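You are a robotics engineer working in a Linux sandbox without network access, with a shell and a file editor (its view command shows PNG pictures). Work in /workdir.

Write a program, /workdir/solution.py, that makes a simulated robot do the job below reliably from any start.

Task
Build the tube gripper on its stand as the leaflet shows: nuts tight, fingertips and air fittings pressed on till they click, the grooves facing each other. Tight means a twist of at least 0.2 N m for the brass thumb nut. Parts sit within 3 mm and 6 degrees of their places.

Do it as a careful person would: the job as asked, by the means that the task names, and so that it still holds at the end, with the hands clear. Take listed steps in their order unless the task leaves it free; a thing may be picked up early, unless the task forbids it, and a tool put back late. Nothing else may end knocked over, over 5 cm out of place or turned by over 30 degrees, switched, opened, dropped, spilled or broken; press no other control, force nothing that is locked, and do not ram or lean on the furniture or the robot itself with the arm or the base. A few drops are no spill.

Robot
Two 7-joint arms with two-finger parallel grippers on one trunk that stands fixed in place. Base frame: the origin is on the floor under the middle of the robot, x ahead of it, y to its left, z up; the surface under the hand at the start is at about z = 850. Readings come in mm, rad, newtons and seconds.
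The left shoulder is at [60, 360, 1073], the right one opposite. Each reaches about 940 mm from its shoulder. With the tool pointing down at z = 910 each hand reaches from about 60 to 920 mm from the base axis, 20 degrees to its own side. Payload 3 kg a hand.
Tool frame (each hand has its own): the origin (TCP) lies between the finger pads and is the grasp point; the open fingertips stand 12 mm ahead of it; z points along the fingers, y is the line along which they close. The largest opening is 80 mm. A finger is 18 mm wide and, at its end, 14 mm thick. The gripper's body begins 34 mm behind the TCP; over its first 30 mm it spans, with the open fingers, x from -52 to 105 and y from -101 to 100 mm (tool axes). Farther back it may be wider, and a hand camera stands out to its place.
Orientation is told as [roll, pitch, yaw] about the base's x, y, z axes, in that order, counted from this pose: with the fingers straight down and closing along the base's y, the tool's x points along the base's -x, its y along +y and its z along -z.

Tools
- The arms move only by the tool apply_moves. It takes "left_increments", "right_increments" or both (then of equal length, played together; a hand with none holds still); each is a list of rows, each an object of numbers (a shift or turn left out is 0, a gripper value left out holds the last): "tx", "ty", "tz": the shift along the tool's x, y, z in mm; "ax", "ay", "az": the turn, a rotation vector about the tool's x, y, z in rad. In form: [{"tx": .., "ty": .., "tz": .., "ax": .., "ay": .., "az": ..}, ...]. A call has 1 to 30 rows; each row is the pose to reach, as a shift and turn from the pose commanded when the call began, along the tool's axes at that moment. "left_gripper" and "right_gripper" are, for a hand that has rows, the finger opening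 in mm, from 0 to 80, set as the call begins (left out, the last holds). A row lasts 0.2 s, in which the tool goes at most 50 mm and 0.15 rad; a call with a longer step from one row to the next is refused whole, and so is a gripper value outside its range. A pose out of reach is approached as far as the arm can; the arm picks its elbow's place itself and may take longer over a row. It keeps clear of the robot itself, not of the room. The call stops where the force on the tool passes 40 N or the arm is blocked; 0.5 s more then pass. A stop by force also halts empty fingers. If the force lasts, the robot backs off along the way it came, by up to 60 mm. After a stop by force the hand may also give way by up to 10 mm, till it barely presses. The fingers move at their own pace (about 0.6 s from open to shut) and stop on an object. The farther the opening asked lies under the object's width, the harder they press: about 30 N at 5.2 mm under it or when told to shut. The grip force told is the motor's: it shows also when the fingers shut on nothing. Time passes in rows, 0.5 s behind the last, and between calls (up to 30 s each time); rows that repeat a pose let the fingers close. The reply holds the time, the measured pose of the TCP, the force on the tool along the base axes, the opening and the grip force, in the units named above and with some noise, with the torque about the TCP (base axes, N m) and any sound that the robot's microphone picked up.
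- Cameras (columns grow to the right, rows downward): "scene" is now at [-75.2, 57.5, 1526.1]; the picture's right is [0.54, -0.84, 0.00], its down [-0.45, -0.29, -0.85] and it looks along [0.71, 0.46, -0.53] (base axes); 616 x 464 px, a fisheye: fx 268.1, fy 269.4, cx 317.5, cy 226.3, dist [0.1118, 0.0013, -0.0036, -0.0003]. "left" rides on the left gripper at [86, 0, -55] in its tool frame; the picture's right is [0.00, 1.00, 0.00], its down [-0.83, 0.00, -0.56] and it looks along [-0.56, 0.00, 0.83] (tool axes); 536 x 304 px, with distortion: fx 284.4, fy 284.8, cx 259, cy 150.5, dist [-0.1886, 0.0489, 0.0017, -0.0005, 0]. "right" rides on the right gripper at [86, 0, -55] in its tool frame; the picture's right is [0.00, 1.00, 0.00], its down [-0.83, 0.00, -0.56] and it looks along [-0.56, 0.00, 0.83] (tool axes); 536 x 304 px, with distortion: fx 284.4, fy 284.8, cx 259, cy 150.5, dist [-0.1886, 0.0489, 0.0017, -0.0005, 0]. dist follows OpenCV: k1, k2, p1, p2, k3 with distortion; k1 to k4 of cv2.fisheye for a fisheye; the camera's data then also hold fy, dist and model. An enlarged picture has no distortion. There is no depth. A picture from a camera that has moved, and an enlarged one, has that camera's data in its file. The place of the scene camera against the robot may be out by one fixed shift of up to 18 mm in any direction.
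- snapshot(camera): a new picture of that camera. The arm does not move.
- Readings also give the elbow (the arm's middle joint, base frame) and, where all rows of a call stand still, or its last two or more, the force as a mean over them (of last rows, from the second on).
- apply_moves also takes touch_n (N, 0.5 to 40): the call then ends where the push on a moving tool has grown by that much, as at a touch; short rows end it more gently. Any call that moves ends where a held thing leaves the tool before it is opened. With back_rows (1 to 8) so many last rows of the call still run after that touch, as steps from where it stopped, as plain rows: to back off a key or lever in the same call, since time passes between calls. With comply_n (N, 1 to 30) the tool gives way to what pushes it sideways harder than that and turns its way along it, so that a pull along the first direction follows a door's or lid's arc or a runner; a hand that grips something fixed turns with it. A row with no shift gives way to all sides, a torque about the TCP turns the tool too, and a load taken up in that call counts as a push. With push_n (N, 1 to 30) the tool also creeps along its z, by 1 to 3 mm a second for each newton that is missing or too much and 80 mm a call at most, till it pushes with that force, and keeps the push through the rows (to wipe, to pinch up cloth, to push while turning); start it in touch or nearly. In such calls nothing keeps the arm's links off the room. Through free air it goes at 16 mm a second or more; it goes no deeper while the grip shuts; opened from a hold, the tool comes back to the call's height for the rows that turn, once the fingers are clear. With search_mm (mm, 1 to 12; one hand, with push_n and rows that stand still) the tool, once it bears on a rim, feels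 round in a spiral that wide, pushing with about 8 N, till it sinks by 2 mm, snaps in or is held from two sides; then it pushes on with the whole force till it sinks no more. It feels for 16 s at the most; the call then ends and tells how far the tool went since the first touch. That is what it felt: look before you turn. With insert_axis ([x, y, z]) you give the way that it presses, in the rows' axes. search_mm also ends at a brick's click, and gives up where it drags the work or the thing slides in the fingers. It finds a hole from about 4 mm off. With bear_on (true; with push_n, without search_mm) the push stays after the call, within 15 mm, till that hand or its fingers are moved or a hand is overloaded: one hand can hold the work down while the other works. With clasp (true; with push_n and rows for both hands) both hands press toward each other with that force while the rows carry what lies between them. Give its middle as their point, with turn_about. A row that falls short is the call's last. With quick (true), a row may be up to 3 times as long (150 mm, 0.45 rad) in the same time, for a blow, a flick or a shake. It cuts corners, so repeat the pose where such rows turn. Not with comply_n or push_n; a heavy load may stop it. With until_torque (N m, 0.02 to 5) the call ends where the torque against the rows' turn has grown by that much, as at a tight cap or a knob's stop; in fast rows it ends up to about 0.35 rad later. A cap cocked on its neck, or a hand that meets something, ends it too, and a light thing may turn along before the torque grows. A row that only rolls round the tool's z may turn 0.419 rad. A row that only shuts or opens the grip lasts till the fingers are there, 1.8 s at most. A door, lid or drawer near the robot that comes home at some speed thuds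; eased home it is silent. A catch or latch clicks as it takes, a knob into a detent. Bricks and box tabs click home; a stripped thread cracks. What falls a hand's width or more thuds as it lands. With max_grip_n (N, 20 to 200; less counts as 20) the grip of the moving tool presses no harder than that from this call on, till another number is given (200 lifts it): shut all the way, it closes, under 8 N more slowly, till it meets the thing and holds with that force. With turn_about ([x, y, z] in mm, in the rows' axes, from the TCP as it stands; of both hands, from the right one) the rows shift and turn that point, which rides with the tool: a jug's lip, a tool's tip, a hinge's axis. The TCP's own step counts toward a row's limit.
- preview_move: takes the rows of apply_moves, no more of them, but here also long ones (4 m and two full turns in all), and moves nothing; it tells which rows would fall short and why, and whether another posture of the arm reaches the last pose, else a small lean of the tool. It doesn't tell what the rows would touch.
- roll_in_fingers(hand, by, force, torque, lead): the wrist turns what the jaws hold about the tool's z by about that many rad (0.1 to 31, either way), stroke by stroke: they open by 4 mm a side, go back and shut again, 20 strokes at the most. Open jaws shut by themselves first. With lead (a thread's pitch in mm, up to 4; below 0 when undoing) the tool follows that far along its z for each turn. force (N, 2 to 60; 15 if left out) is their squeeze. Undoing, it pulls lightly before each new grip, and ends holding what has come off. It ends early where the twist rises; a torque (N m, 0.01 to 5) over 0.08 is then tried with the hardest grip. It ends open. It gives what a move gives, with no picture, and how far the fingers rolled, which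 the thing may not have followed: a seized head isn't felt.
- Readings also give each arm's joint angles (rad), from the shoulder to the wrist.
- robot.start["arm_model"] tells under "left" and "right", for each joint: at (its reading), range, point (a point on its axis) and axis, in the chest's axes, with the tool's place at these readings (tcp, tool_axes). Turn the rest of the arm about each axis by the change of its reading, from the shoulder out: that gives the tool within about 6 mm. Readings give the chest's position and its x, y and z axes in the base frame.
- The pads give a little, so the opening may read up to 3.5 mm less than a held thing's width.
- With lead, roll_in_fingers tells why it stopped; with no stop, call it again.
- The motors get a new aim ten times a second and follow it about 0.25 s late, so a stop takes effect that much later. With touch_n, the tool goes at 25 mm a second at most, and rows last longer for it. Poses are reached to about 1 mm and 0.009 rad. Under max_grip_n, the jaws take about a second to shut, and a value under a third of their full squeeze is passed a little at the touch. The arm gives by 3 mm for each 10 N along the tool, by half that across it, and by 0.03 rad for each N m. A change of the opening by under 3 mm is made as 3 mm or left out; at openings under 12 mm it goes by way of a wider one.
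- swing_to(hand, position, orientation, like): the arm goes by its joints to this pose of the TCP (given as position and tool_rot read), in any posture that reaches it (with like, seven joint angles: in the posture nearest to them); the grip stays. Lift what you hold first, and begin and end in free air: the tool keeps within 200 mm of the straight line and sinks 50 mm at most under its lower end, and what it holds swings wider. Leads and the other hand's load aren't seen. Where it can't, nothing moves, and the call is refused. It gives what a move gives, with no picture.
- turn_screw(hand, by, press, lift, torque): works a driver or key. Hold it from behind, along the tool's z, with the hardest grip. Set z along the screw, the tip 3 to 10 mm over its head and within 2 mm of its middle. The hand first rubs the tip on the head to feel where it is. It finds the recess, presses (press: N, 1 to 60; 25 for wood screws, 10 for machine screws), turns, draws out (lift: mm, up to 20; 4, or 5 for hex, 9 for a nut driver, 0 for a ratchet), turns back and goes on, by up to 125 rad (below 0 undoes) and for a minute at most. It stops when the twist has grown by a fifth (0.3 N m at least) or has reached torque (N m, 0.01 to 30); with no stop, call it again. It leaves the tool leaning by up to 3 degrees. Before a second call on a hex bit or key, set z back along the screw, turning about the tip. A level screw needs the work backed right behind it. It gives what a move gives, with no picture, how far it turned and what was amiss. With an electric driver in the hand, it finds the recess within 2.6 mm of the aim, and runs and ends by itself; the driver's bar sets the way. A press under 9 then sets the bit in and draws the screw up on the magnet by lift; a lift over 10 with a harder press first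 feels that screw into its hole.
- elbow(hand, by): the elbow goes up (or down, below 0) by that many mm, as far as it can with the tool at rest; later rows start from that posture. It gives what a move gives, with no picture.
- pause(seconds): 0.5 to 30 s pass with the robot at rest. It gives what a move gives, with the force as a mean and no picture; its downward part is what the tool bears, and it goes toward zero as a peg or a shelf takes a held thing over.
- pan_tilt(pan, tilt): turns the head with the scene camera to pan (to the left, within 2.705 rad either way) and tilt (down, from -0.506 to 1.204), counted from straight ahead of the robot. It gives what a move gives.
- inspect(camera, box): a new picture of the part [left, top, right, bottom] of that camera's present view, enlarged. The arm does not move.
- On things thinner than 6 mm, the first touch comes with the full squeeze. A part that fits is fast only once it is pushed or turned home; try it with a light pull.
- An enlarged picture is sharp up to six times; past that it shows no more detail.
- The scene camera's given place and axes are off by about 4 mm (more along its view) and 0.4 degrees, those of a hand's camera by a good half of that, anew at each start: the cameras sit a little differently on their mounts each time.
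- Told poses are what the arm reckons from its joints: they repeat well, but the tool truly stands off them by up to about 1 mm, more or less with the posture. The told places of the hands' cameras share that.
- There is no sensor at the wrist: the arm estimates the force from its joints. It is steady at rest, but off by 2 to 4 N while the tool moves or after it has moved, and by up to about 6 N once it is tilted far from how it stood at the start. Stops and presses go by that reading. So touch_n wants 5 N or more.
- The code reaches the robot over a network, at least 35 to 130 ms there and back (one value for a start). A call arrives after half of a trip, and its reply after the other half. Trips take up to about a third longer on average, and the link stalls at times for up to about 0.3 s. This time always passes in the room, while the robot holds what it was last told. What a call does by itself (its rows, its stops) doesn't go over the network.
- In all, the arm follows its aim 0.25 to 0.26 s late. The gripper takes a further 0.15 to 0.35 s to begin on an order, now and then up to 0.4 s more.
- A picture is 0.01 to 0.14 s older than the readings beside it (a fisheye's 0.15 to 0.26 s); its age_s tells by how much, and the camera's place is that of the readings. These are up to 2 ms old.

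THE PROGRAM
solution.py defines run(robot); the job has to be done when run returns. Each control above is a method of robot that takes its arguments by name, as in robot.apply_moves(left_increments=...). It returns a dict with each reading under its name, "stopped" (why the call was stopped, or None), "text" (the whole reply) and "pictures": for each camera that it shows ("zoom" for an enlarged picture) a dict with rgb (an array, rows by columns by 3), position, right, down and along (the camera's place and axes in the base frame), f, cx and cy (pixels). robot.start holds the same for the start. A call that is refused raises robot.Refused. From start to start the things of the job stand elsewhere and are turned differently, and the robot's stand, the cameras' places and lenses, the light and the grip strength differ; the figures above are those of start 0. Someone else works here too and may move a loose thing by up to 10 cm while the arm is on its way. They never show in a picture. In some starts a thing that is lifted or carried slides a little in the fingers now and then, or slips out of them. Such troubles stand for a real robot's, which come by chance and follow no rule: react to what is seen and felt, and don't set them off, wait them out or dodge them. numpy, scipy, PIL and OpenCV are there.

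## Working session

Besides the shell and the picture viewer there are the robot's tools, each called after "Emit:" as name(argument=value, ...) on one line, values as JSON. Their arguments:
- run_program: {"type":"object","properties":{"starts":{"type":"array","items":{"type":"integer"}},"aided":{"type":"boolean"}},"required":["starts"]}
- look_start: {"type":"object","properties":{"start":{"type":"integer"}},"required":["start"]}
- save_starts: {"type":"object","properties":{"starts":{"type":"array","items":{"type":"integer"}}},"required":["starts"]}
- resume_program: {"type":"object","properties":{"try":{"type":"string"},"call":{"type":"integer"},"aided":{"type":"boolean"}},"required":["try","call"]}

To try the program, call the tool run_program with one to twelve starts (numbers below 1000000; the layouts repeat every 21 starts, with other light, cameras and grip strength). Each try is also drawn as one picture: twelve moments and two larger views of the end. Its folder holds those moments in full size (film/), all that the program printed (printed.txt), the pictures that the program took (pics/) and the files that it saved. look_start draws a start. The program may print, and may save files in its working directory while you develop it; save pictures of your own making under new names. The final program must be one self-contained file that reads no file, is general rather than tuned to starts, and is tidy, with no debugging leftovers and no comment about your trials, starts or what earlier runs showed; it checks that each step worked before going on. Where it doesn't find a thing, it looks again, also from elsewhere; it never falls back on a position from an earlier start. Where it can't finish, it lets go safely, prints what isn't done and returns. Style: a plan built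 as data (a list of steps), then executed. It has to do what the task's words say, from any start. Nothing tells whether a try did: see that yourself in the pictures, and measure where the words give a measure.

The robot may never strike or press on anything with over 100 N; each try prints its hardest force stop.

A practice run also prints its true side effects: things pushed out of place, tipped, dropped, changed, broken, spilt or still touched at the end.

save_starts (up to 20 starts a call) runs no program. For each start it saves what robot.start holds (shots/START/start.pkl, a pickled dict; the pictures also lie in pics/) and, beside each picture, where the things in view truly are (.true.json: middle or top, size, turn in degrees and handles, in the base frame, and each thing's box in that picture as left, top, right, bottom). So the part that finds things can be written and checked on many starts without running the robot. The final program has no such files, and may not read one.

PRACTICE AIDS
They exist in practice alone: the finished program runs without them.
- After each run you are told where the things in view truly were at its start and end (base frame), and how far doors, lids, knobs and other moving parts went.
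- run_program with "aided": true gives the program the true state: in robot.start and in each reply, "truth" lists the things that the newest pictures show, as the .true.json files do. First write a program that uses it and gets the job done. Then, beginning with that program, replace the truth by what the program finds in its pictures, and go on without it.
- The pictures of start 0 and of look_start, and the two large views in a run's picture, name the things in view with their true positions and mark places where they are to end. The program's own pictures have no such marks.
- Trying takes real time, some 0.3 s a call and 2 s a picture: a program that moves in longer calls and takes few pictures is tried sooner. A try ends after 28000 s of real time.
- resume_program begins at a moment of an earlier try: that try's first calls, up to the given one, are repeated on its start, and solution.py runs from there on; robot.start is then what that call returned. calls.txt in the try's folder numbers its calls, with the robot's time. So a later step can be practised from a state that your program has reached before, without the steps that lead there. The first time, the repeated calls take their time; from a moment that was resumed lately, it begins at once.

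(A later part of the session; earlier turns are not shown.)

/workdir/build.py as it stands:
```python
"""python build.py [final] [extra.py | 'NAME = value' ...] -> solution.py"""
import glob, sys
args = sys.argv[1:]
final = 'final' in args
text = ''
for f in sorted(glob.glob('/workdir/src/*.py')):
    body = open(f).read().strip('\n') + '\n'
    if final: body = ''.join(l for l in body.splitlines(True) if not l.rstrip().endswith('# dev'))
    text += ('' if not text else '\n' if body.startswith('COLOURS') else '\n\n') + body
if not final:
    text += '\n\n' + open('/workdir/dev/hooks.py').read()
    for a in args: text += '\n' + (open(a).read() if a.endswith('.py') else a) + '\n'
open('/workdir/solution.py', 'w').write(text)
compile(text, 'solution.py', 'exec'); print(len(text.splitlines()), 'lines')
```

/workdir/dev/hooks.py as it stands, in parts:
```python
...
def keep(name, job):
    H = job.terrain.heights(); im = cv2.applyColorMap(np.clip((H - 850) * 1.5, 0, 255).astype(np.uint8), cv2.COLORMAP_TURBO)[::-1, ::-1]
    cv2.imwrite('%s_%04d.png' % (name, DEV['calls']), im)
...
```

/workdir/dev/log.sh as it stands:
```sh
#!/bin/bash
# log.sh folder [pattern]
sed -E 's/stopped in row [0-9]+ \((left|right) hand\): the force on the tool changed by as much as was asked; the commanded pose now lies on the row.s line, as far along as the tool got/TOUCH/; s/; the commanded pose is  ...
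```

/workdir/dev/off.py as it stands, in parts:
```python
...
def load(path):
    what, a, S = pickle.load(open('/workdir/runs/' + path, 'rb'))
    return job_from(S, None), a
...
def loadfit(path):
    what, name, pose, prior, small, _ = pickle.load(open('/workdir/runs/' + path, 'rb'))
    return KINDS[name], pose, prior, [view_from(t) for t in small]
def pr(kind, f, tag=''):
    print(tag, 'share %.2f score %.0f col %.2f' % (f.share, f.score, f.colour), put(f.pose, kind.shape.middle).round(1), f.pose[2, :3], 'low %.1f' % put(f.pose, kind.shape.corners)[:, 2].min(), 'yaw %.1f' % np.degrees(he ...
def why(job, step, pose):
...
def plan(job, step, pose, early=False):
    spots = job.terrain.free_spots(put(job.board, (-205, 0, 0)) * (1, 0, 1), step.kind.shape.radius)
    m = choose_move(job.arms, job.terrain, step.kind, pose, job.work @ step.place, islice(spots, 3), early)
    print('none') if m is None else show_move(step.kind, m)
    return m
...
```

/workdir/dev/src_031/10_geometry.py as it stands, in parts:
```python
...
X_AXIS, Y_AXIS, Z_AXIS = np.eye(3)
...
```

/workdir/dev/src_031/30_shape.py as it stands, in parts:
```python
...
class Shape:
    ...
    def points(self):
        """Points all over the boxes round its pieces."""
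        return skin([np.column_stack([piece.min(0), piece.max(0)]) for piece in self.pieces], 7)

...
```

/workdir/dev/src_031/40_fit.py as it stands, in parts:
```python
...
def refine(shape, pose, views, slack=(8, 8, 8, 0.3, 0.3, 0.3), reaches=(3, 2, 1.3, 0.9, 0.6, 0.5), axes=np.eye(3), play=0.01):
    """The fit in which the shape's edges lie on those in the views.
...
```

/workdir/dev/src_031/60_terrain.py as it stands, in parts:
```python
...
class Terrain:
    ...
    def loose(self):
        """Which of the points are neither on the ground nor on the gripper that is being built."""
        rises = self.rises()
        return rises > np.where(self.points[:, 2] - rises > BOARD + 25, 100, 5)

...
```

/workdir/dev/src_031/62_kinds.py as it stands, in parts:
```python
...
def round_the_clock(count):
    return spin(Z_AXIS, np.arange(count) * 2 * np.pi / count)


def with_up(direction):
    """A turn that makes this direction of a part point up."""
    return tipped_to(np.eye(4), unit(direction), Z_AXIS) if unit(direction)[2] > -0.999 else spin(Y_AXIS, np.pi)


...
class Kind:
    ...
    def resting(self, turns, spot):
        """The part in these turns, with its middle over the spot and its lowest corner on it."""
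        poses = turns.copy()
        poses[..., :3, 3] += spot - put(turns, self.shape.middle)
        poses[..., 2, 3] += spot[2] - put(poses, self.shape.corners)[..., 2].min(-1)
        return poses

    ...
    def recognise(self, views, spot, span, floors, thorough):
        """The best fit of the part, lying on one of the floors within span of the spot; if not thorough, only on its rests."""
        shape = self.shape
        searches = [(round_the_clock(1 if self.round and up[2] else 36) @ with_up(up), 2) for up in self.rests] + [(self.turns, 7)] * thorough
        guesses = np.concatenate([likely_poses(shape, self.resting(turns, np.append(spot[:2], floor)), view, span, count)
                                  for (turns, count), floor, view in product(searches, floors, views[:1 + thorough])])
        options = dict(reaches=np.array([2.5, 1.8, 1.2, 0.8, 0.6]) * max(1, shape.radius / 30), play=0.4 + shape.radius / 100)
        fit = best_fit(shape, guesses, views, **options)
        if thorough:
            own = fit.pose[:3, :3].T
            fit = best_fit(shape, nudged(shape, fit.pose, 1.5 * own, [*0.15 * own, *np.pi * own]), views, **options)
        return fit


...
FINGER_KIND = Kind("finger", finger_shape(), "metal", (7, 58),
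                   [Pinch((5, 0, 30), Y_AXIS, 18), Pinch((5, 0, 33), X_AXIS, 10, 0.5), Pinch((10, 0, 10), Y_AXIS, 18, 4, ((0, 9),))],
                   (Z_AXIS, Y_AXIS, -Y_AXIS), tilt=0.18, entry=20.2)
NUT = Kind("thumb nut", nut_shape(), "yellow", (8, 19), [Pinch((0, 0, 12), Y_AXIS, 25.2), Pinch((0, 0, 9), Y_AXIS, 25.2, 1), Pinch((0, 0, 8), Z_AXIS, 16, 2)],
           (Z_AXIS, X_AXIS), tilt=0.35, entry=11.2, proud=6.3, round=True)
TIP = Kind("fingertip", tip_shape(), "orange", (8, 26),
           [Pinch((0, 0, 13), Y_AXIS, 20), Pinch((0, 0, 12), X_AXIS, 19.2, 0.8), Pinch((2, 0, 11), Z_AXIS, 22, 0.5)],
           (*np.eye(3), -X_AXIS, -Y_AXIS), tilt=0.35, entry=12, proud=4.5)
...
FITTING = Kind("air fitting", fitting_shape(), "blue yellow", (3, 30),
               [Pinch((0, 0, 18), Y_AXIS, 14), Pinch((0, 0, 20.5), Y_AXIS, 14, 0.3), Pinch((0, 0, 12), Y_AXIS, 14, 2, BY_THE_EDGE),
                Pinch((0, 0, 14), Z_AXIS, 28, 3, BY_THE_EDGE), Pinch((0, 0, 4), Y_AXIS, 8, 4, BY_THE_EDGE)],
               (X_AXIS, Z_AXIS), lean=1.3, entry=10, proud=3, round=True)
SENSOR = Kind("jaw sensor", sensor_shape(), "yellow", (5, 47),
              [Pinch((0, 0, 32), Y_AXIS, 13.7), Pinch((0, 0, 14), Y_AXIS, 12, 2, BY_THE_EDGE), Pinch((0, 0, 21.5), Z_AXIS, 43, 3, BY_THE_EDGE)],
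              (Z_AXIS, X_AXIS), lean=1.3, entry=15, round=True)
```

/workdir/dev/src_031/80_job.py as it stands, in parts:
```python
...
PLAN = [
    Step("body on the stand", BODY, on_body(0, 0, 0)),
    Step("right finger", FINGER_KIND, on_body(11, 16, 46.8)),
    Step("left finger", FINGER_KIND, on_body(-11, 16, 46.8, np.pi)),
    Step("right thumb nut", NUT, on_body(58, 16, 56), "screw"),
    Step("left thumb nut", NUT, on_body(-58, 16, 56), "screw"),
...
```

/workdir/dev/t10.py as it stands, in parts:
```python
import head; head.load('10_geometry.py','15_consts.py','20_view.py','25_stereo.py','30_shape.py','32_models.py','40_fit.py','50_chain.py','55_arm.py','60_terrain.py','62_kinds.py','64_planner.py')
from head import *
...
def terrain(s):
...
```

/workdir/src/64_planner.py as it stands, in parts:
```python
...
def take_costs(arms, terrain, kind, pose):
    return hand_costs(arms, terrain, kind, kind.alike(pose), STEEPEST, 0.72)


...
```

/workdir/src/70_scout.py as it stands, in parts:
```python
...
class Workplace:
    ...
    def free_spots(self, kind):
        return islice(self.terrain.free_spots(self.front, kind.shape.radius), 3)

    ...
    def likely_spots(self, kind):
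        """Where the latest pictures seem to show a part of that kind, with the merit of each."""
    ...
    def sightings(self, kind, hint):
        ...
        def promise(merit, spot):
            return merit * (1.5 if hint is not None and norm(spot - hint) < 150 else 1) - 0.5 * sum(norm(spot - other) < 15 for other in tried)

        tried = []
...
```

View /workdir/runs/032_start59/fits/0958_examine.jpg

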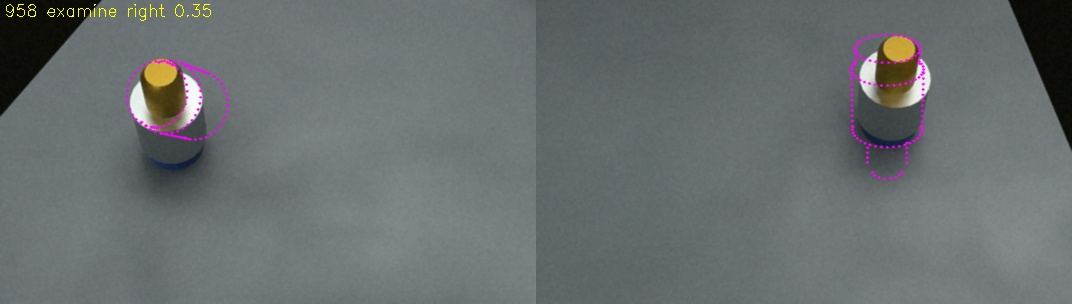

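```bash
cd /workdir; cat src/32_models.py | sed -n 1,104p; cat src/40_fit.py; sed -n 935,962p runs/032_start59/calls.txt | cut -c1-220
```

```text
def board_shape():
    shape = Shape(10)
    shape.block((-125, 125), (-310, 310), (-8, 0))
    shape.step = 3
    shape.block((-79, -48.5), (-282, -122), (0, 12), corner=2)
    for y, radius in ((-135, 4.3), (-179, 4.3), (-223, 6.3), (-267, 6.3)):
        shape.ring(-64, y, 12, radius)
    return shape


def stand_shape():
    shape = Shape(4)
    shape.block((-95, 95), (-57.5, 57.5), (0, 16.5), fillet=2.5, corner=2.5)
    shape.step = 1.5
    for x, radius in ((-42, 4), (42, 6)):
        shape.rod(x, 12.5, (16.5, 28.3), radius)
        shape.ring(x, 12.5, 30, radius - 1.5)
    return shape


def body_shape():
    shape = Shape(4)
    shape.block((-72, 72), (-38, 38), (0, 19), corner=4, bottom=True)
    shape.block((-72, 72), (-5, 37.5), (19, 39.3), fillet=1.2, corner=1.2)
    for side in (-1, 1):
        shape.step = 3
        shape.block((8.2 * side, 68.1 * side), (5.05, 26.95), (41, 46.8))
        shape.step = 1.8
        shape.rod(58 * side, 16, (46.8, 66), 3)
        shape.ring(58 * side, 16, 67, 1.95)
        shape.rod(32 * side, 16, (46.8, 52.8), 2)
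        shape.ring(18 * side, -26, 19, 4.1)
        shape.ring(54 * side, -26, 19, 6.15)
    shape.paints.append(("dark", np.array(list(product((-66, -36, 0, 36, 66), (-30, -18), (19,))))))
    return shape


def finger_shape():
    shape = Shape(2)
    shape.block((0, 56), (-9.05, 9.05), (0, 9), corner=2, bottom=True)
    shape.block((0, 10), (-8.9, 8.9), (9, 42.2), fillet=0.6, corner=0.6)
    shape.block((2.5, 7.5), (-5, 5), (42.2, 52.8))
    shape.block((3.7, 6.3), (-3.8, 3.8), (52.8, 54))
    for (x, radius), z in product(((21, 2.2), (47, 3.2)), (0, 9)):
        shape.ring(x, 0, z, radius)
    return shape


def tip_shape():
    shape = Shape(1.5)
    outline = [(9.6, -10), (-9.6, -10), (-9.6, -6), (-3.8, 0), (-9.6, 6), (-9.6, 10), (9.6, 10)]
    shape.rim(outline, 0)
    shape.rim(outline, 22)
    shape.rim([(0.2, -5.2), (5.6, -5.2), (5.6, 5.2), (0.2, 5.2)], 0)
    for corner in outline:
        shape.line((*corner, 0), (*corner, 22))
    for side in (-1, 1):
        shape.solid([(x, side * y, z) for x, y in ((9.6, -1), (9.6, 10), (-9.6, 10), (-9.6, 6), (-2.8, -1)) for z in (0, 22)])
    shape.paints.append(("orange", np.array([(4, 10, 11), (4, -10, 11), (9.6, 0, 11), (-9.6, 8, 11), (-9.6, -8, 11), (4, 0, 22), (-3, 7, 0), (-3, -7, 0)])))
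    return shape


def nut_shape():
    shape = Shape(1.5)
    shape.rod(0, 0, (4, 16), 12.6, rims=(0, 1))
    shape.rod(0, 0, (0, 4), 7, rims=(0,))
    shape.ring(0, 0, 16, 3.2)
    shape.ring(0, 0, 0, 3.2)
    shape.paints.append(("yellow", np.vstack([radius * circle(8) + (0, 0, z) for radius, z in ((9.5, 4), (12.6, 10), (9.5, 16))])))
    return shape


def fitting_shape():
    shape = Shape(1.2)
    shape.rod(0, 0, (1.2, 10), 4, colour="yellow")
    shape.ring(0, 0, 0, 3.1)
    shape.solid(np.vstack([3 * circle(6) + (0, 0, z) for z in (0, 1.2)]))
    shape.rod(0, 0, (10, 23.6), 7, rims=(0, 1))
    shape.rod(0, 0, (24, 28), 6.2, rims=(1,), colour="blue")
    shape.paints.append(("blue", 5 * circle(8) + (0, 0, 28)))
    return shape


def sensor_shape():
    shape = Shape(1.5)
    shape.rod(0, 0, (1.2, 22), 6, rims=(0,))
    shape.ring(0, 0, 5.2, 6)
    shape.solid(np.vstack([4.8 * circle(12) + (0, 0, z) for z in (0, 1.2)]))
    shape.rod(0, 0, (22, 37), 6.85, rims=(0,), colour="yellow")
    shape.rod(0, 0, (38, 43), 4, rims=(1,), colour="yellow")
    return shape


def pads_shape(gap):
    """The hand's own pads and fingers, in the tool's frame."""
    shape = Shape(1)
    for side in (-1, 1):
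        face, inner, seam, back = (side * (gap / 2 + depth) for depth in (0.5, 3, 9.0, 14))
        shape.solid(list(product((-9, 9), (face, back), (-6, 9.1))))
        shape.solid([(x, side * (gap / 2 + y), z) for x in (-10.5, 10.5) for y, z in ((10, -7), (15, -7), (25, -23), (25, -34), (12, -34))])
        shape.line((9, seam, -6), (9, seam, 9.1), 1.5)
        for x, z in ((9, 9.1), (9, -6), (-9, -6)):
            shape.line((x, inner, z), (x, seam, z))
    return shape
# ---------------------------------------------------------------- finding a shape's pose in pictures

FINE = (2, 1.3, 0.9, 0.6, 0.5, 0.4)  # reaches for a pose that is nearly known


@dataclass
class Fit:
    pose: np.ndarray
    share: float
    score: float
    colour: float

    @property
    def hue(self):
        """A factor for the right colours, which highlights may hide in part."""
        return min(1, self.colour / 0.5)

    @property
    def sure(self):
        return self.share > 0.55


def edge_matches(shape, pose, view, reach):
    """For each edge point in sight: the point, its sideways direction, how far off (mm) the picture's edge lies, how sure that is, and its length."""
    points, pieces, shown = shape.outline(put(inv(pose), view.eye))
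    points, pieces = put(pose, points[shown]), pieces[shown] @ pose[:3, :3].T
    shown = view.shows(points)
    points, pieces = points[shown], pieces[shown]
    pixels, scale = view.pixels(points), view.scale(points)
    run = view.pixels(points + pieces / 2) - view.pixels(points - pieces / 2)
    ahead = unit(run)
    across = ahead[:, ::-1] * (-1, 1)
    steps = np.arange(-reach - 1, reach + 1.1, 0.5)
    grid = pixels[:, None, None] + steps[:, None, None] * across[:, None, None] + np.array([[-1.5], [0], [1.5]]) * ahead[:, None, None]
    strips = np.sqrt(view.colours(grid) + 15) * 22
    profile = strips.mean(2)
    slope = norm(profile[:, 2:] - profile[:, :-2], axis=-1)
    slope = np.maximum(slope - norm(strips[:, 1:-1, 2] - strips[:, 1:-1, 0], axis=-1) * 0.4, 0)
    peaks = (slope[:, 1:-1] >= slope[:, :-2]) & (slope[:, 1:-1] > slope[:, 2:])
    merit = peaks * slope[:, 1:-1] / (slope[:, 1:-1] + 12) * np.exp(-(steps[2:-2] / reach) ** 2 * 1.4)
    best, index = merit.argmax(1) + 1, np.arange(len(points))
    before, at, after = (slope[index, best + step] for step in (-1, 0, 1))
    offset = steps[1:-1][best] + np.clip(0.25 * (before - after) / np.minimum(before - 2 * at + after, -1e-6), -0.3, 0.3)
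    depthward = -(across * (pixels - view.centre)).sum(1) / view.focal
    sideways = np.column_stack([across, depthward]) @ view.pose[:3, :3].T
    sure = np.clip((at - 1.5) / 4, 0, 1) * (merit.max(1) > 0)
    return points, sideways, offset / scale, sure, norm(run, axis=1) / scale, scale


def refine(shape, pose, views, slack=(8, 8, 8, 0.3, 0.3, 0.3), reaches=(3, 2, 1.3, 0.9, 0.6, 0.5), axes=np.eye(3), play=0.01):
    """The fit in which the shape's edges lie on those in the views.

    slack: how far the given pose may be off, in mm and rad along and about the axes; reaches: how far (mm) each round looks for edges;
    play: how far (mm) each view may be shifted against the others.
    """
    stiffness = np.diag(1 / np.square([*slack, *[play] * 3 * len(views)]))
    change = np.zeros(len(stiffness))
    shifts = change[6:].reshape(-1, 3)
    for reach in reaches:
        pivot = put(pose, shape.middle)
        found = [edge_matches(shape, own, view, float(np.clip(round(reach * view.scale(pivot)), 2, 30)))
                 for own, view in zip(moved(pose, shifts), views)]
        points, sideways, offset, sure, length, scale = map(np.concatenate, zip(*found))
        jacobian = np.hstack([sideways @ axes, np.cross(points - pivot, sideways) @ axes, block_diag(*(matches[1] for matches in found))])
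        spread = np.maximum(0.3 * reach, 0.6 / scale)
        step = np.zeros_like(change)
        for _ in range(4):
            weight = 0.1 * sure * length / (spread ** 2 + (offset - jacobian @ step) ** 2)
            step = np.linalg.solve((jacobian.T * weight) @ jacobian + stiffness, (jacobian.T * weight) @ offset - stiffness @ change)
        change += step
        pose = frame(pivot + axes @ step[:3], axes @ step[3:6]) @ moved(pose, -pivot)
    return Fit(pose, *evidence(shape, moved(pose, shifts), views))


def evidence(shape, poses, views):
    """How well each view bears its pose out: the share of edge found, the found less the missing length (mm), and the share of right colours."""
    found = [edge_matches(shape, pose, view, 4.0) for pose, view in zip(poses, views)]
    _, _, offset, sure, length, scale = map(np.concatenate, zip(*found))
    support = sure * np.exp(-(offset / (0.25 + 0.8 / scale)) ** 2)
    right = [np.zeros(0)]
    for (pose, view), (name, spots) in product(zip(poses, views), shape.paints):
        spots = put(pose, spots[~hidden(spots, put(inv(pose), view.eye), shape.solids)])
        right.append(coloured(view.colours(view.pixels(spots[view.shows(spots)])), name))
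    right = np.concatenate(right)
    return support @ length / max(length.sum(), 22 * len(views)), (support - 0.4) @ length / len(views), (right.sum() + 0.5) / (len(right) + 0.5)


def likely_poses(shape, poses, view, span, count):
    """Those of the poses whose outlines match the view best when each may slide by up to span on its level."""
    poses = poses.copy()
    middle = put(poses, shape.middle).mean(0)
    grain = shape.radius / 24
    zoom, shift = 1 / (grain * view.scale(middle)), int(span / grain) + 1
    half = 40 + shift
    origin = view.pixels(middle) - half / zoom
    image = cv2.GaussianBlur(np.sqrt(np.float32(view.image) + 15) * 22, (0, 0), 0.45 / zoom)
    image = cv2.warpAffine(image, np.column_stack([zoom * np.eye(2), -zoom * origin]), (2 * half, 2 * half), borderMode=cv2.BORDER_REPLICATE)
    slopes = np.stack([cv2.Sobel(image, -1, 1, 0), cv2.Sobel(image, -1, 0, 1)], -1) / 8
    whole = np.square(slopes).sum((2, 3)) + 1e-6
    maps = []
    for across in circle(24)[:12, :2]:
        part = np.square(slopes @ across).sum(2)
        answer = np.float32((part / whole) ** 5 * part / (part + 6))
        answer = cv2.GaussianBlur(cv2.dilate(answer, np.ones((2, 2))), (0, 0), 0.9)
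        maps.append(answer - 0.6 * cv2.blur(answer, (15, 15)) - 0.15)
    windows = sliding_window_view(np.float32(maps), (2 * shift + 1,) * 2, axis=(1, 2))
    scores = []
    for some in np.array_split(poses, len(poses) // 100 + 1):
        points, pieces, shown = shape.outline(put(inv(some), view.eye))
        pixels = view.pixels(put(some, points))
        runs = view.pixels(put(some, points + pieces)) - pixels
        bins = np.round(np.arctan2(runs[..., 0], -runs[..., 1]) * 12 / np.pi).astype(int) % 12
        cells = np.clip(np.round((pixels - origin) * zoom).astype(int) - shift, 0, windows.shape[1] - 1)
        for pose, seen, length, way, cell in zip(some, shown, np.float32(norm(runs, axis=-1)), bins, cells):
            table = np.tensordot(length[seen], windows[way[seen], cell[seen, 1], cell[seen, 0]], 1)
            scores.append(table.max())
            slide = np.array(np.unravel_index(table.argmax(), table.shape))[::-1] - shift
            centre = put(pose, shape.middle)
            pose[:3, 3] += view.on_level(view.pixels(centre) + slide / zoom, centre[2]) - centre
    return poses[np.argsort(scores)[::-1][:count]]


def best_fit(shape, guesses, views, **options):
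    """The best of the fits that start from these guesses."""
    return max((refine(shape, guess, views, **options) for guess in guesses), key=lambda fit: fit.score * fit.hue)


def nudged(shape, pose, shifts=(), turns=()):
    """The pose, and the poses got by each of these shifts and turns about the shape's middle, either way."""
    pivot = put(pose, shape.middle)
    steps = [frame(pivot + side * np.array(shift)) for shift in shifts for side in (-1, 1)]
    steps += [frame(pivot, side * np.array(turn)) for turn in turns for side in (-1, 1)]
    return [pose] + [step @ moved(pose, -pivot) for step in steps]
935 1530.7 s apply_moves
936 1532.3 s apply_moves
937 1532.4 s inspect
938 1533.5 s apply_moves
939 1534.5 s apply_moves
940 1535.5 s apply_moves
941 1537.1 s apply_moves
942 1538.7 s apply_moves
943 1539.9 s apply_moves
944 1542.3 s apply_moves
945 1543.3 s apply_moves
946 1548.3 s apply_moves
947 1550.5 s apply_moves
948 1555.5 s apply_moves
949 1557.3 s apply_moves
950 1558.4 s apply_moves
951 1558.5 s inspect
952 1558.7 s inspect
953 1559.7 s apply_moves
954 1559.8 s inspect
955 1560.8 s apply_moves
956 1560.8 s inspect
957 1566.5 s apply_moves
958 1566.6 s inspect
959 1569.7 s apply_moves
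960 1574.7 s apply_moves
961 1576.1 s apply_moves
962 1576.2 s inspect
```

```bash
cd /workdir/dev; cat > t37.py <<'EOF'
from off import *
kind,pose,prior,views=loadfit('032_start59/fits/0958_examine.pkl')
shape=kind.shape
spot=np.array([526.56,-4.17,851+shape.radius/2])
span=0.3*shape.radius+10
print(shape.radius, span, shape.middle)
pr(kind, kind.recognise(views, spot, span, [851.], True), 'as is')
for sp in ([521,14,858],[524,5,858]):
    pr(kind, kind.recognise(views, np.array(sp,float), span, [851.], True), str(sp))
true=kind.resting(with_up(-Z_AXIS)[None], np.array([521,14,851.]))[0]
pr(kind, refine(shape,true,views),'true')
EOF
python t37.py
```

```text
15.311433636338565 14.59343009090157 [ 0.  0. 14.]
as is share 0.36 score -4 col 0.01 [525.3  13.5 863.2] [0.49 0.15 0.86] low 849.7 yaw -30.2
[521, 14, 858] share 0.93 score 60 col 0.67 [521.1  15.8 864.2] [-0. -0. -1.] low 850.1 yaw -59.9
[524, 5, 858] share 0.93 score 60 col 0.70 [521.1  15.8 864.2] [-0. -0. -1.] low 850.1 yaw -69.8
true share 0.72 score 36 col 0.62 [521.2  15.6 864.5] [-0.01 -0.02 -1.  ] low 850.4 yaw -180.0
```

```bash
cd /workdir; dev/e.sh <<'EOF'
sub('62_kinds.py', '''        """The best fit of the part, lying on one of the floors within span of the spot; if not thorough, only on its rests."""
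        shape = self.shape
        searches = [(round_the_clock(1 if self.round and up[2] else 36) @ with_up(up), 2) for up in self.rests] + [(self.turns, 7)] * thorough
''', '''        """The best fit of the part, lying on one of the floors within span of the spot; if not thorough, only on its rests or its head."""
        shape, ups = self.shape, [*self.rests] + [-Z_AXIS] * (len(self.rests) > 1)
        searches = [(round_the_clock(1 if self.round and up[2] else 36) @ with_up(up), 2) for up in ups] + [(self.turns, 7)] * thorough
''')
sub('70_scout.py', '''            return merit * (1.5 if hint is not None and norm(spot - hint) < 150 else 1) - 0.5 * sum(norm(spot - other) < 15 for other in tried)
''', '''            off = np.inf if hint is None else norm(spot - hint)
            return merit * (1.5 if off < 150 else 1) + 0.4 * np.exp(-off / 60) - 0.5 * sum(norm(spot - other) < 15 for other in tried)
''')
EOF
python build.py; cd dev; cat > t38.py <<'EOF'
from off import *
job,a=load('032_start59/state/1245_stuck.pkl')
import time
for k in (FITTING,NUT,TIP,FINGER_KIND,SENSOR):
    t=time.time(); r=job.likely_spots(k); print(k.name, [(round(float(m),2), p.round().tolist()) for m,p in sorted(r,key=lambda e:-e[0])[:6]], len(r), time.time()-t)
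EOF
python t38.py; cat x_step.py
```

```text
1945 lines
   0     0s likely air fitting [(0.35, [521.0, 15.0]), (0.2, [752.0, -102.0]), (0.1, [759.0, 264.0]), (0.01, [524.0, 544.0])]
air fitting [(0.35, [521.0, 15.0, 872.0]), (0.2, [752.0, -102.0, 874.0]), (0.1, [759.0, 264.0, 950.0]), (0.01, [524.0, 544.0, 855.0]), (0.01, [759.0, 145.0, 945.0]), (0.01, [912.0, 46.0, 864.0])] 11 1.265462875366211
   0     0s likely thumb nut [(0.2, [739.0, -94.0]), (0.17, [912.0, 46.0]), (0.01, [522.0, 15.0])]
thumb nut [(0.2, [739.0, -94.0, 877.0]), (0.17, [912.0, 46.0, 864.0]), (0.01, [522.0, 15.0, 868.0])] 3 0.3314476013183594
   0     0s likely fingertip []
fingertip [] 0 0.01721644401550293
   0     0s likely finger [(0.46, [756.0, 179.0]), (0.37, [920.0, 70.0]), (0.32, [616.0, 699.0]), (0.31, [902.0, 206.0])]
finger [(0.46, [756.0, 179.0, 924.0]), (0.37, [920.0, 70.0, 879.0]), (0.32, [616.0, 699.0, 879.0]), (0.31, [902.0, 206.0, 878.0]), (0.3, [1059.0, -83.0, 867.0]), (0.3, [759.0, 707.0, 883.0])] 29 6.907027959823608
   0     0s likely jaw sensor [(0.71, [742.0, -95.0]), (0.62, [572.0, 85.0]), (0.43, [762.0, 141.0]), (0.04, [521.0, 15.0])]
jaw sensor [(0.71, [742.0, -95.0, 879.0]), (0.62, [572.0, 85.0, 873.0]), (0.43, [762.0, 141.0, 943.0]), (0.04, [521.0, 15.0, 872.0]), (0.03, [920.0, 347.0, 889.0]), (0.01, [912.0, 46.0, 864.0])] 8 0.9107398986816406
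def resume(robot, path):
    robot = Counted(robot)
    what, a, S = pickle.load(open(path, 'rb'))
    DEV['calls'] = int(os.path.basename(path)[:4])
    job = job_from(S, robot)
    for arm in job.arms: arm.reading = robot.start
    if what == 'over':
        i, m, held, home = a
        m['arm'] = job.arms[m['arm']]
        return robot, job, PLAN[i], Move(**m), held, home
    return robot, job, a
def brief(r):
    return ' | '.join(l for l in r['text'].split('\n') if not any(k in l for k in ('joint angles', 'elbow', 'chest', 'head pan', 'left_' if SIDE == 'right' else 'right_')))
SIDE = 'right'
def run(robot):
    robot, job, a = resume(robot, STATE)
    for step in PLAN[a[0]:a[0] + COUNT]:
        say('=====', step.name)
        try: job.do(step)
        except Stuck as e:
            say('FAILED', e); print('FAILED', e); checkpoint(job, 'stuck'); break
    job.clear_off()
```

```bash
cd /workdir; python build.py dev/x_step.py "STATE='/workdir/runs/032_start59/state/0880_step.pkl'" "COUNT=1"
```

```text
1973 lines
```

Emit:
resume_program(try="032_start59", call=1028)

```text
start 59: the program ran to its end; ended at 2246 s after 360 calls; force stops 0; side effects: none; picture: runs/033_start59/film.png
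truly, at the start (base frame, mm): service stand middle [741.0, 213.0, 873.0], turned -92.0 degrees; gripper body middle [786.0, 461.0, 891.0], turned 44.0 degrees; gripper finger middle [630.0, 305.0, 885.0], turned 93.0 degrees; jaw sensor middle [742.0, -93.0, 879.0], turned -29.0 degrees; gripper finger middle [585.0, 524.0, 859.0], turned 65.0 degrees; jaw sensor middle [570.0, 86.0, 871.0], turned 26.0 degrees; grooved fingertip middle [728.0, 4.0, 869.0], turned -103.0 degrees; brass thumb nut middle [865.0, -3.0, 863.0], turned -95.0 degrees; air fitting middle [616.0, 21.0, 865.0], turned -164.0 degrees; grooved fingertip middle [762.0, 40.0, 869.0], turned 144.0 degrees; brass thumb nut middle [729.0, 89.0, 866.0], turned -108.0 degrees; air fitting middle [486.0, -124.0, 857.0], turned 33.0 degrees; gripper kit board middle [733.0, 214.0, 860.0], turned -92.0 degrees
truly, at the end (base frame, mm): service stand middle [741.0, 213.0, 873.0], turned -92.0 degrees; gripper body middle [737.0, 213.0, 908.0], turned -92.0 degrees; gripper finger middle [752.0, 174.0, 949.0], turned -91.0 degrees; jaw sensor middle [742.0, -93.0, 879.0], turned -29.0 degrees; gripper finger middle [754.0, 251.0, 949.0], turned 89.0 degrees; jaw sensor middle [570.0, 86.0, 871.0], turned 26.0 degrees; grooved fingertip middle [754.0, 226.0, 975.0], turned 88.0 degrees; air fitting middle [711.0, 196.0, 898.0], turned 179.0 degrees; grooved fingertip middle [753.0, 199.0, 975.0], turned -91.0 degrees; brass thumb nut middle [751.0, 155.0, 939.0], turned -102.0 degrees; blank tube middle [621.0, 676.0, 905.0], turned -90.0 degrees; sample tube middle [621.0, 728.0, 905.0], turned -90.0 degrees
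truly, parts that move: left glassware cupboard door turns from 0 (shut) to 108 (open) degrees: 0 at the start, 0 to 0 on the way, 0 at the end
FAILED found no air fitting that a hand could take
```

```bash
cd /workdir; python build.py; W=200 dev/log.sh 033_start59 | head -70; ls runs/033_start59/state
```

```text
1945 lines
 880 0s ===== left air fitting
 880 0s likely air fitting [(0.27, [736.0, -91.0]), (0.07, [966.0, 639.0]), (0.03, [976.0, 615.0]), (0.03, [916.0, 138.0])]
 891 1697s examine right air fitting 0.43 score 3 col 0.07 at [750.9 -94.5 866.2] up [0.31 0.13 0.94] low 852.1 UNSURE
 891 1697s likely air fitting [(0.7, [745.0, -93.0]), (0.07, [966.0, 639.0]), (0.03, [976.0, 615.0]), (0.03, [916.0, 138.0])]
 901 1715s examine right air fitting 0.48 score 9 col 0.02 at [746.4 -91. 874.8] up [0.07 -0.05 1. ] low 860.6 UNSURE
 908 1725s likely air fitting [(0.42, [524.0, 17.0]), (0.39, [573.0, 86.0]), (0.27, [861.0, 100.0]), (0.2, [744.0, -90.0])]
 921 1750s examine left air fitting 0.85 score 50 col 0.62 at [520.5 15.1 864.4] up [0.01 0. -1. ] low 850.4
 921 1750s NO MOVE
 927 1772s touch left TOUCH [0.05 -0.89 -7.33] slant 0.0 heading -45.0 2.3
 928 1775s dragged [10.58 -25.55 0. ] None
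 943 1800s examine right air fitting 0.04 score -43 col 0.01 at [540.2 5.8 857.6] up [0.99 -0.01 0.11] low 850.2 UNSURE
 951 1812s likely air fitting [(0.32, [743.0, -97.0]), (0.27, [861.0, 100.0]), (0.07, [966.0, 639.0]), (0.03, [976.0, 615.0])]
 961 1828s examine right air fitting 0.41 score 1 col 0.10 at [747.5 -89.7 872.5] up [-0.09 -0.04 1. ] low 858.3 UNSURE
 961 1828s likely air fitting [(0.36, [736.0, -85.0]), (0.27, [861.0, 100.0]), (0.07, [966.0, 639.0]), (0.03, [976.0, 615.0])]
 970 1843s examine right air fitting 0.44 score 4 col 0.12 at [746.2 -97.1 871.8] up [0. 0.1 0.99] low 857.6 UNSURE
 970 1843s likely air fitting [(0.67, [744.0, -95.0]), (0.27, [861.0, 100.0]), (0.07, [966.0, 639.0]), (0.03, [976.0, 615.0])]
 975 1859s swung right [-0.2 -0.58 -0.07 2.3 -0.04 1.42 -0.26]
 976 1864s SOUND heard: thud 'thud'
 987 1880s examine left air fitting 0.29 score -13 col 0.01 at [866.9 113.4 870.1] up [0.99 0.01 -0.16] low 861.7 UNSURE
 987 1880s likely air fitting [(0.67, [744.0, -95.0]), (0.07, [966.0, 639.0]), (0.03, [976.0, 615.0]), (0.02, [703.0, 531.0])]
1023 1932s swung left [-0.21 -0.58 -0.07 2.3 -0.04 1.42 -0.26]
1054 1960s survey [731.53 214.18 859. ] -2.09 89582
1054 1960s likely air fitting [(0.15, [738.0, -93.0]), (0.06, [860.0, 99.0]), (0.05, [918.0, 163.0]), (0.04, [920.0, 141.0])]
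1058 1973s swung right [-0.2 -0.58 -0.07 2.3 -0.04 1.42 -0.26]
1070 1988s examine left air fitting 0.54 score 17 col 0.01 at [934.7 150.2 854.9] up [0.66 0.09 -0.74] low 840.4 UNSURE
1070 1988s likely air fitting [(0.15, [738.0, -93.0]), (0.02, [759.0, 262.0]), (0.0, [918.0, 168.0]), (0.0, [656.0, 533.0])]
1080 2003s examine left air fitting 0.54 score 6 at [760.6 276.3 929.1] up [0.27 0.02 -0.96] low 914.0 UNSURE
1080 2003s likely air fitting [(0.15, [738.0, -93.0]), (0.08, [918.0, 146.0]), (0.04, [918.0, 124.0]), (0.01, [759.0, 262.0])]
1091 2021s examine left air fitting 0.46 score 5 col 0.03 at [937.2 149.7 862.4] up [0.78 0.01 -0.63] low 848.8 UNSURE
1091 2021s likely air fitting [(0.15, [738.0, -93.0]), (0.01, [759.0, 262.0]), (0.0, [656.0, 533.0]), (0.0, [919.0, 167.0])]
1101 2040s examine left air fitting 0.35 score -6 col 0.01 at [636.7 519.8 864. ] up [0.94 -0.01 0.33] low 856.0 UNSURE
1101 2040s likely air fitting [(0.15, [738.0, -93.0]), (0.03, [767.0, 565.0]), (0.01, [759.0, 262.0]), (0.0, [919.0, 167.0])]
1110 2056s examine left air fitting 0.19 score -22 col 0.02 at [770.6 574.5 864.9] up [0.11 0.12 0.99] low 850.6 UNSURE
1176 2127s survey [731.63 213.59 859. ] -2.0 99545
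1176 2127s likely air fitting [(0.21, [751.0, -101.0]), (0.11, [860.0, 101.0]), (0.01, [758.0, 150.0]), (0.01, [922.0, 37.0])]
1179 2138s swung right [-0.2 -0.58 -0.07 2.3 -0.04 1.42 -0.26]
1190 2154s examine left air fitting 0.31 score 3 at [754.4 161.7 927.7] up [0.13 -0.18 -0.98] low 912.7 UNSURE
1190 2154s likely air fitting [(0.82, [710.0, 197.0]), (0.43, [574.0, 90.0]), (0.42, [562.0, 63.0]), (0.21, [751.0, -101.0])]
1201 2172s examine left air fitting 0.62 score 7 col 0.47 at [718.8 200.3 890.8] up [0.38 0.06 0.92] low 876.7
1208 2184s likely air fitting [(0.43, [574.0, 90.0]), (0.42, [562.0, 63.0]), (0.29, [599.0, 458.0]), (0.2, [741.0, -93.0])]
1218 2200s examine left air fitting 0.33 score -7 col 0.02 at [543.9 60.1 859. ] up [0.84 0.01 0.54] low 848.7 UNSURE
1218 2200s likely air fitting [(0.29, [599.0, 458.0]), (0.2, [741.0, -93.0]), (0.19, [938.0, 134.0]), (0.11, [918.0, 189.0])]
1227 2218s examine left air fitting 0.22 score -20 col 0.01 at [601.5 447.8 854.8] up [0.99 -0.15 0.05] low 847.7 UNSURE
1227 2218s likely air fitting [(0.2, [741.0, -93.0]), (0.19, [938.0, 134.0]), (0.11, [918.0, 189.0]), (0.01, [633.0, 573.0])]
1237 2235s examine left air fitting 0.38 score -3 col 0.01 at [933.3 132.1 860.8] up [0.66 0.02 0.75] low 848.3 UNSURE
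1237 2235s FAILED found no air fitting that a hand could take
FAILED found no air fitting that a hand could take
0921_nomove.pkl
1237_stuck.pkl
```

```bash
cd /workdir/dev; cat > t39.py <<'EOF'
from off import *
job,a=load('033_start59/state/0921_nomove.pkl')
step,pose=a
if not isinstance(step,Step): step=PLAN[step]
print(step.name,pose)
why(job,step,pose)
kind=step.kind
print(take_costs(job.arms,job.terrain,kind,pose).min((1,2)))
print(list(job.free_spots(kind)))
plan(job,step,pose)
near=norm(job.terrain.points[:,:2]-pose[:2,3],axis=1)<40
print(job.terrain.points[near&job.terrain.loose()].round())
keep('/tmp/t',job)
EOF
python t39.py
```

```text
left air fitting [[  0.63  -0.78   0.   520.47]
 [ -0.78  -0.63  -0.01  15.21]
 [  0.01   0.    -1.   879.04]
 [  0.     0.     0.     1.  ]]
take left 3602 min 0.0 many
take right 3631 min 0.0 many
seat left 44 min 1.8 {-165: (15, 20), -150: (50, 50), -30: (-55, -30), 0: (-25, -25), 150: (35, 70), 180: (5, 25)}
seat right 38 min 3.1 {-150: (50, 50), 0: (-55, -40), 30: (-50, -50), 180: (40, 70)}
[0.02 0.02]
[array([526.09,   0.  , 851.  ]), array([496.09, 110.  , 851.  ]), array([ 566.09, -160.  ,  851.  ])]
none
[]
```

```bash
cd /workdir; for d in runs/02[4-9]_* runs/03[0-2]_*; do awk -v d=$d '/=====/{s=$0} / move .* rest /{ if (s ~ /fitting|sensor/) print d, s, $0}' $d/log.txt; done | sed 's/cpu.*//' | awk '{$2="";$3="";$4=""; print}' | tr -s ' ' | cut -c1-170 | tail -50
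```

```text
runs/029_start36 right air fitting 808 1282s move right rest width 14 tcp in part [-9. 0. 18.8] pick [ 6. 28.] put [ 5. 135.] to [405. -10. 858.] up [-1. -0. 0.]
runs/029_start36 left air fitting 887 1430s move left rest width 14 tcp in part [-9. 0. 14.] pick [ 1. -92.] put [ 0. -45.] to [385. 10. 858.] up [-1. -0. 0.]
runs/029_start36 left air fitting 912 1466s move left rest width 14 tcp in part [-9. 0. 18.] pick [ 1. -45.] put [ 0. -0.] to [381. 0. 858.] up [-1. -0. 0.]
runs/029_start38 left air fitting 797 1303s move left rest width 14 tcp in part [ 9. 0. 17.2] pick [ 3. 18.] put [ 5. -90.] to [528. -34. 858.] up [1. 0. 0.]
runs/029_start40 right air fitting 728 1101s move right rest width 28 tcp in part [-9.6 -6.2 14. ] pick [-10. 33.] put [ 5. 180.] to [404. -14. 858.] up [-1. -0. 0.]
runs/029_start40 left air fitting 806 1234s move right rest width 14 tcp in part [-9. 0. 5.] pick [ 1. 26.] put [ 0. 45.] to [394. -10. 858.] up [-1. -0. 0.]
runs/029_start42 right air fitting 831 1327s move right rest width 28 tcp in part [-9. 0. 14.] pick [ 15. 175.] put [ 0. -0.] to [570. -14. 858.] up [-1. -0. 0.]
runs/029_start42 left air fitting 908 1448s move right rest width 14 tcp in part [-8.9 0. 16.4] pick [-9. 68.] put [-10. 90.] to [570. -14. 858.] up [-1. -0. 0.]
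runs/029_start43 jaw sensor into the open 170 254s move left rest width 13.7 tcp in part [-0. 0. 34.] pick [ -0. -39.] put [ 0. -60.] to [450. 0. 851.] up [0. 0. 1.]
runs/029_start43 right air fitting 879 1448s move right rest width 14 tcp in part [-9. 0. 14.] pick [ 1. 48.] put [ 0. -0.] to [436. -80. 858.] up [-1. -0. 0.]
runs/029_start48 jaw sensor into the open 197 297s move left rest width 13.7 tcp in part [-0. 0. 34.] pick [ -0. -44.] put [ 0. -60.] to [425. -90. 851.] up [0. 0. 1.]
runs/029_start48 left air fitting 1109 1876s move right rest width 14 tcp in part [-9. 0. 18.] pick [ 0. 93.] put [ 0. 45.] to [446. -10. 858.] up [-1. -0. 0.]
runs/029_start48 left air fitting 1129 1907s move right rest width 8 tcp in part [10.9 0. 0.6] pick [-35. 101.] put [ 55. 180.] to [591. 120. 866.] up [1. 0. 0.]
runs/029_start48 left air fitting 1161 1969s move left rest width 14 tcp in part [-9. 0. 18.8] pick [ 6. -1.] put [ 5. -0.] to [441. 0. 858.] up [-1. -0. 0.]
runs/029_start60 right air fitting 899 1347s move left rest width 28 tcp in part [-9.6 -6.2 14. ] pick [ 5. -19.] put [ 5. -135.] to [448. -10. 858.] up [-1. -0. 0.]
runs/029_start60 left air fitting 981 1494s move left rest width 14 tcp in part [-9. 0. 18.] pick [ 0. -77.] put [ 0. -45.] to [429. 10. 858.] up [-1. -0. 0.]
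runs/031_start44 left air fitting 760 1191s move left rest width 28 tcp in part [-8.4 -7.8 14. ] pick [ -10. -107.] put [ 5. 45.] to [471. -10. 858.] up [-1. -0. 0.]
runs/031_start45 jaw sensor into the open 115 149s move right rest width 13.7 tcp in part [-0. 0. 34.] pick [-0. 40.] put [ 0. 30.] to [448. -10. 851.] up [0. 0. 1.]
runs/031_start45 right air fitting 765 1170s move right rest width 14 tcp in part [-10.5 0. 7.6] pick [16. 56.] put [15. 90.] to [438. 56. 858.] up [-1. -0. 0.]
runs/031_start46 jaw sensor into the open 127 173s move right rest width 13.7 tcp in part [-0. 0. 34.] pick [ 0. 50.] put [ 0. 60.] to [389. 60. 851.] up [0. 0. 1.]
runs/031_start46 right air fitting 690 1046s move left rest width 14 tcp in part [-9. 0. 18.] pick [ 1. -12.] put [ 0. -45.] to [369. -10. 858.] up [-1. -0. 0.]
runs/031_start46 right air fitting 733 1117s move left rest width 14 tcp in part [ 9. 0. 17.2] pick [ 4. -46.] put [ 5. -135.] to [379. -30. 858.] up [1. 0. 0.]
runs/031_start46 right air fitting 765 1177s move right rest width 14 tcp in part [-9. 0. 18.8] pick [ 6. 45.] put [ 5. -45.] to [379. -10. 858.] up [-1. -0. 0.]
runs/031_start46 left air fitting 835 1289s move left rest width 14 tcp in part [ 9.2 0. 14.5] pick [ 44. -178.] put [ 45. -135.] to [379. -30. 858.] up [1. 0. 0.]
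runs/031_start47 right air fitting 716 1146s move left rest width 14 tcp in part [-9. 0. 5.] pick [ 1. -49.] put [ 0. -45.] to [384. 10. 858.] up [-1. -0. 0.]
runs/031_start51 left air fitting 960 1492s move left rest width 14 tcp in part [-9. 0. 18.] pick [ 1. -34.] put [ 0. -45.] to [440. 10. 858.] up [-1. -0. 0.]
runs/031_start52 jaw sensor into the open 101 135s move left rest width 13.7 tcp in part [-0. 0. 34.] pick [-0. -9.] put [ 0. -60.] to [384. 0. 851.] up [0. 0. 1.]
runs/031_start52 left air fitting 731 1141s move left rest width 28 tcp in part [-8.4 7.8 14. ] pick [ 5. -70.] put [ 5. -0.] to [414. -56. 858.] up [-1. -0. 0.]
runs/031_start54 right air fitting 761 1213s move right rest width 14 tcp in part [-9. 0. 18.] pick [ 0. 33.] put [ 0. 90.] to [440. -14. 858.] up [-1. -0. 0.]
runs/031_start55 right air fitting 976 1586s move right rest width 14 tcp in part [-9. 0. 14.] pick [ 1. 16.] put [ 0. 90.] to [460. -14. 858.] up [-1. -0. 0.]
runs/031_start55 right jaw sensor 1271 2134s move left rest width 13.7 tcp in part [-9.7 0. 33.9] pick [ 33. -84.] put [35. -0.] to [438. 0. 858.] up [-1. -0. 0.]
runs/032_start56 jaw sensor into the open 137 183s move left rest width 13.7 tcp in part [-0. 0. 34.] pick [ 0. -25.] put [ 0. -60.] to [410. 0. 851.] up [0. 0. 1.]
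runs/032_start56 right air fitting 775 1216s move right rest width 14 tcp in part [ 9. 0. 17.2] pick [ 4. -49.] put [ 5. 135.] to [400. -70. 858.] up [1. 0. 0.]
runs/032_start56 left air fitting 867 1366s move left rest width 28 tcp in part [-9. 7. 14.] pick [ 1. -32.] put [ 0. -135.] to [400. -70. 858.] up [-1. -0. 0.]
runs/032_start57 right air fitting 676 1114s move right rest width 14 tcp in part [-9. 0. 18.] pick [ 1. 23.] put [ 0. 135.] to [392. 0. 858.] up [-1. -0. 0.]
runs/032_start57 left air fitting 770 1294s move left rest width 14 tcp in part [-9.3 0. 14.8] pick [ 6. -92.] put [ 5. -0.] to [378. 0. 858.] up [-1. -0. 0.]
runs/032_start58 left air fitting 788 1237s move left rest width 14 tcp in part [ 9. 0. 18.8] pick [ -6. -49.] put [ -5. -45.] to [471. -10. 858.] up [1. 0. 0.]
runs/032_start59 left air fitting 930 1512s move left rest width 14 tcp in part [-9. 0. 18.] pick [ 0. -63.] put [ 0. -90.] to [526. 14. 858.] up [-1. -0. 0.]
runs/032_start61 right air fitting 773 1203s move left rest width 14 tcp in part [-9. 0. 5.] pick [ 1. -57.] put [ 0. -45.] to [393. 10. 858.] up [-1. -0. 0.]
runs/032_start61 left air fitting 850 1334s move right rest width 14 tcp in part [-9. 0. 5.] pick [ 1. 27.] put [ 0. 45.] to [393. -10. 858.] up [-1. -0. 0.]
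runs/032_start63 right air fitting 780 1218s move right rest width 28 tcp in part [-9. 0. 14.] pick [ 15. 175.] put [ 0. 45.] to [578. -10. 858.] up [-1. -0. 0.]
runs/032_start63 left air fitting 866 1365s move right rest width 14 tcp in part [-8.9 0. 16.4] pick [-9. 68.] put [-10. 90.] to [568. -14. 858.] up [-1. -0. 0.]
runs/032_start64 jaw sensor into the open 164 238s move right rest width 13.7 tcp in part [-0. 0. 34.] pick [ 0. 46.] put [ 0. 60.] to [449. 0. 851.] up [0. 0. 1.]
runs/032_start64 left air fitting 857 1388s move right rest width 14 tcp in part [-8.6 0. 13.2] pick [-5. 48.] put [-5. 90.] to [449. 66. 858.] up [-1. -0. 0.]
runs/032_start69 jaw sensor into the open 157 230s move left rest width 13.7 tcp in part [-0. 0. 34.] pick [ -0. -45.] put [ 0. -60.] to [453. -90. 851.] up [0. 0. 1.]
runs/032_start69 left air fitting 841 1326s move right rest width 14 tcp in part [-9.3 0. 21.2] pick [-4. 93.] put [-5. 45.] to [443. -10. 858.] up [-1. -0. 0.]
runs/032_start70 right air fitting 853 1392s move right rest width 14 tcp in part [-9. 0. 18.] pick [ 1. 129.] put [ 0. 45.] to [494. -10. 858.] up [-1. -0. 0.]
runs/032_start70 left air fitting 930 1518s move right rest width 28 tcp in part [-9. -0. 14.] pick [ 1. -15.] put [ 0. 45.] to [494. 10. 858.] up [-1. -0. 0.]
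runs/032_start74 jaw sensor into the open 161 235s move right rest width 13.7 tcp in part [-0. 0. 34.] pick [ 0. 51.] put [ 0. 30.] to [ 423. -110. 851.] up [0. 0. 1.]
runs/032_start74 right air fitting 794 1252s move right rest width 14 tcp in part [-9. 0. 5.] pick [ 1. 29.] put [ 0. 90.] to [453. -14. 858.] up [-1. -0. 0.]
```

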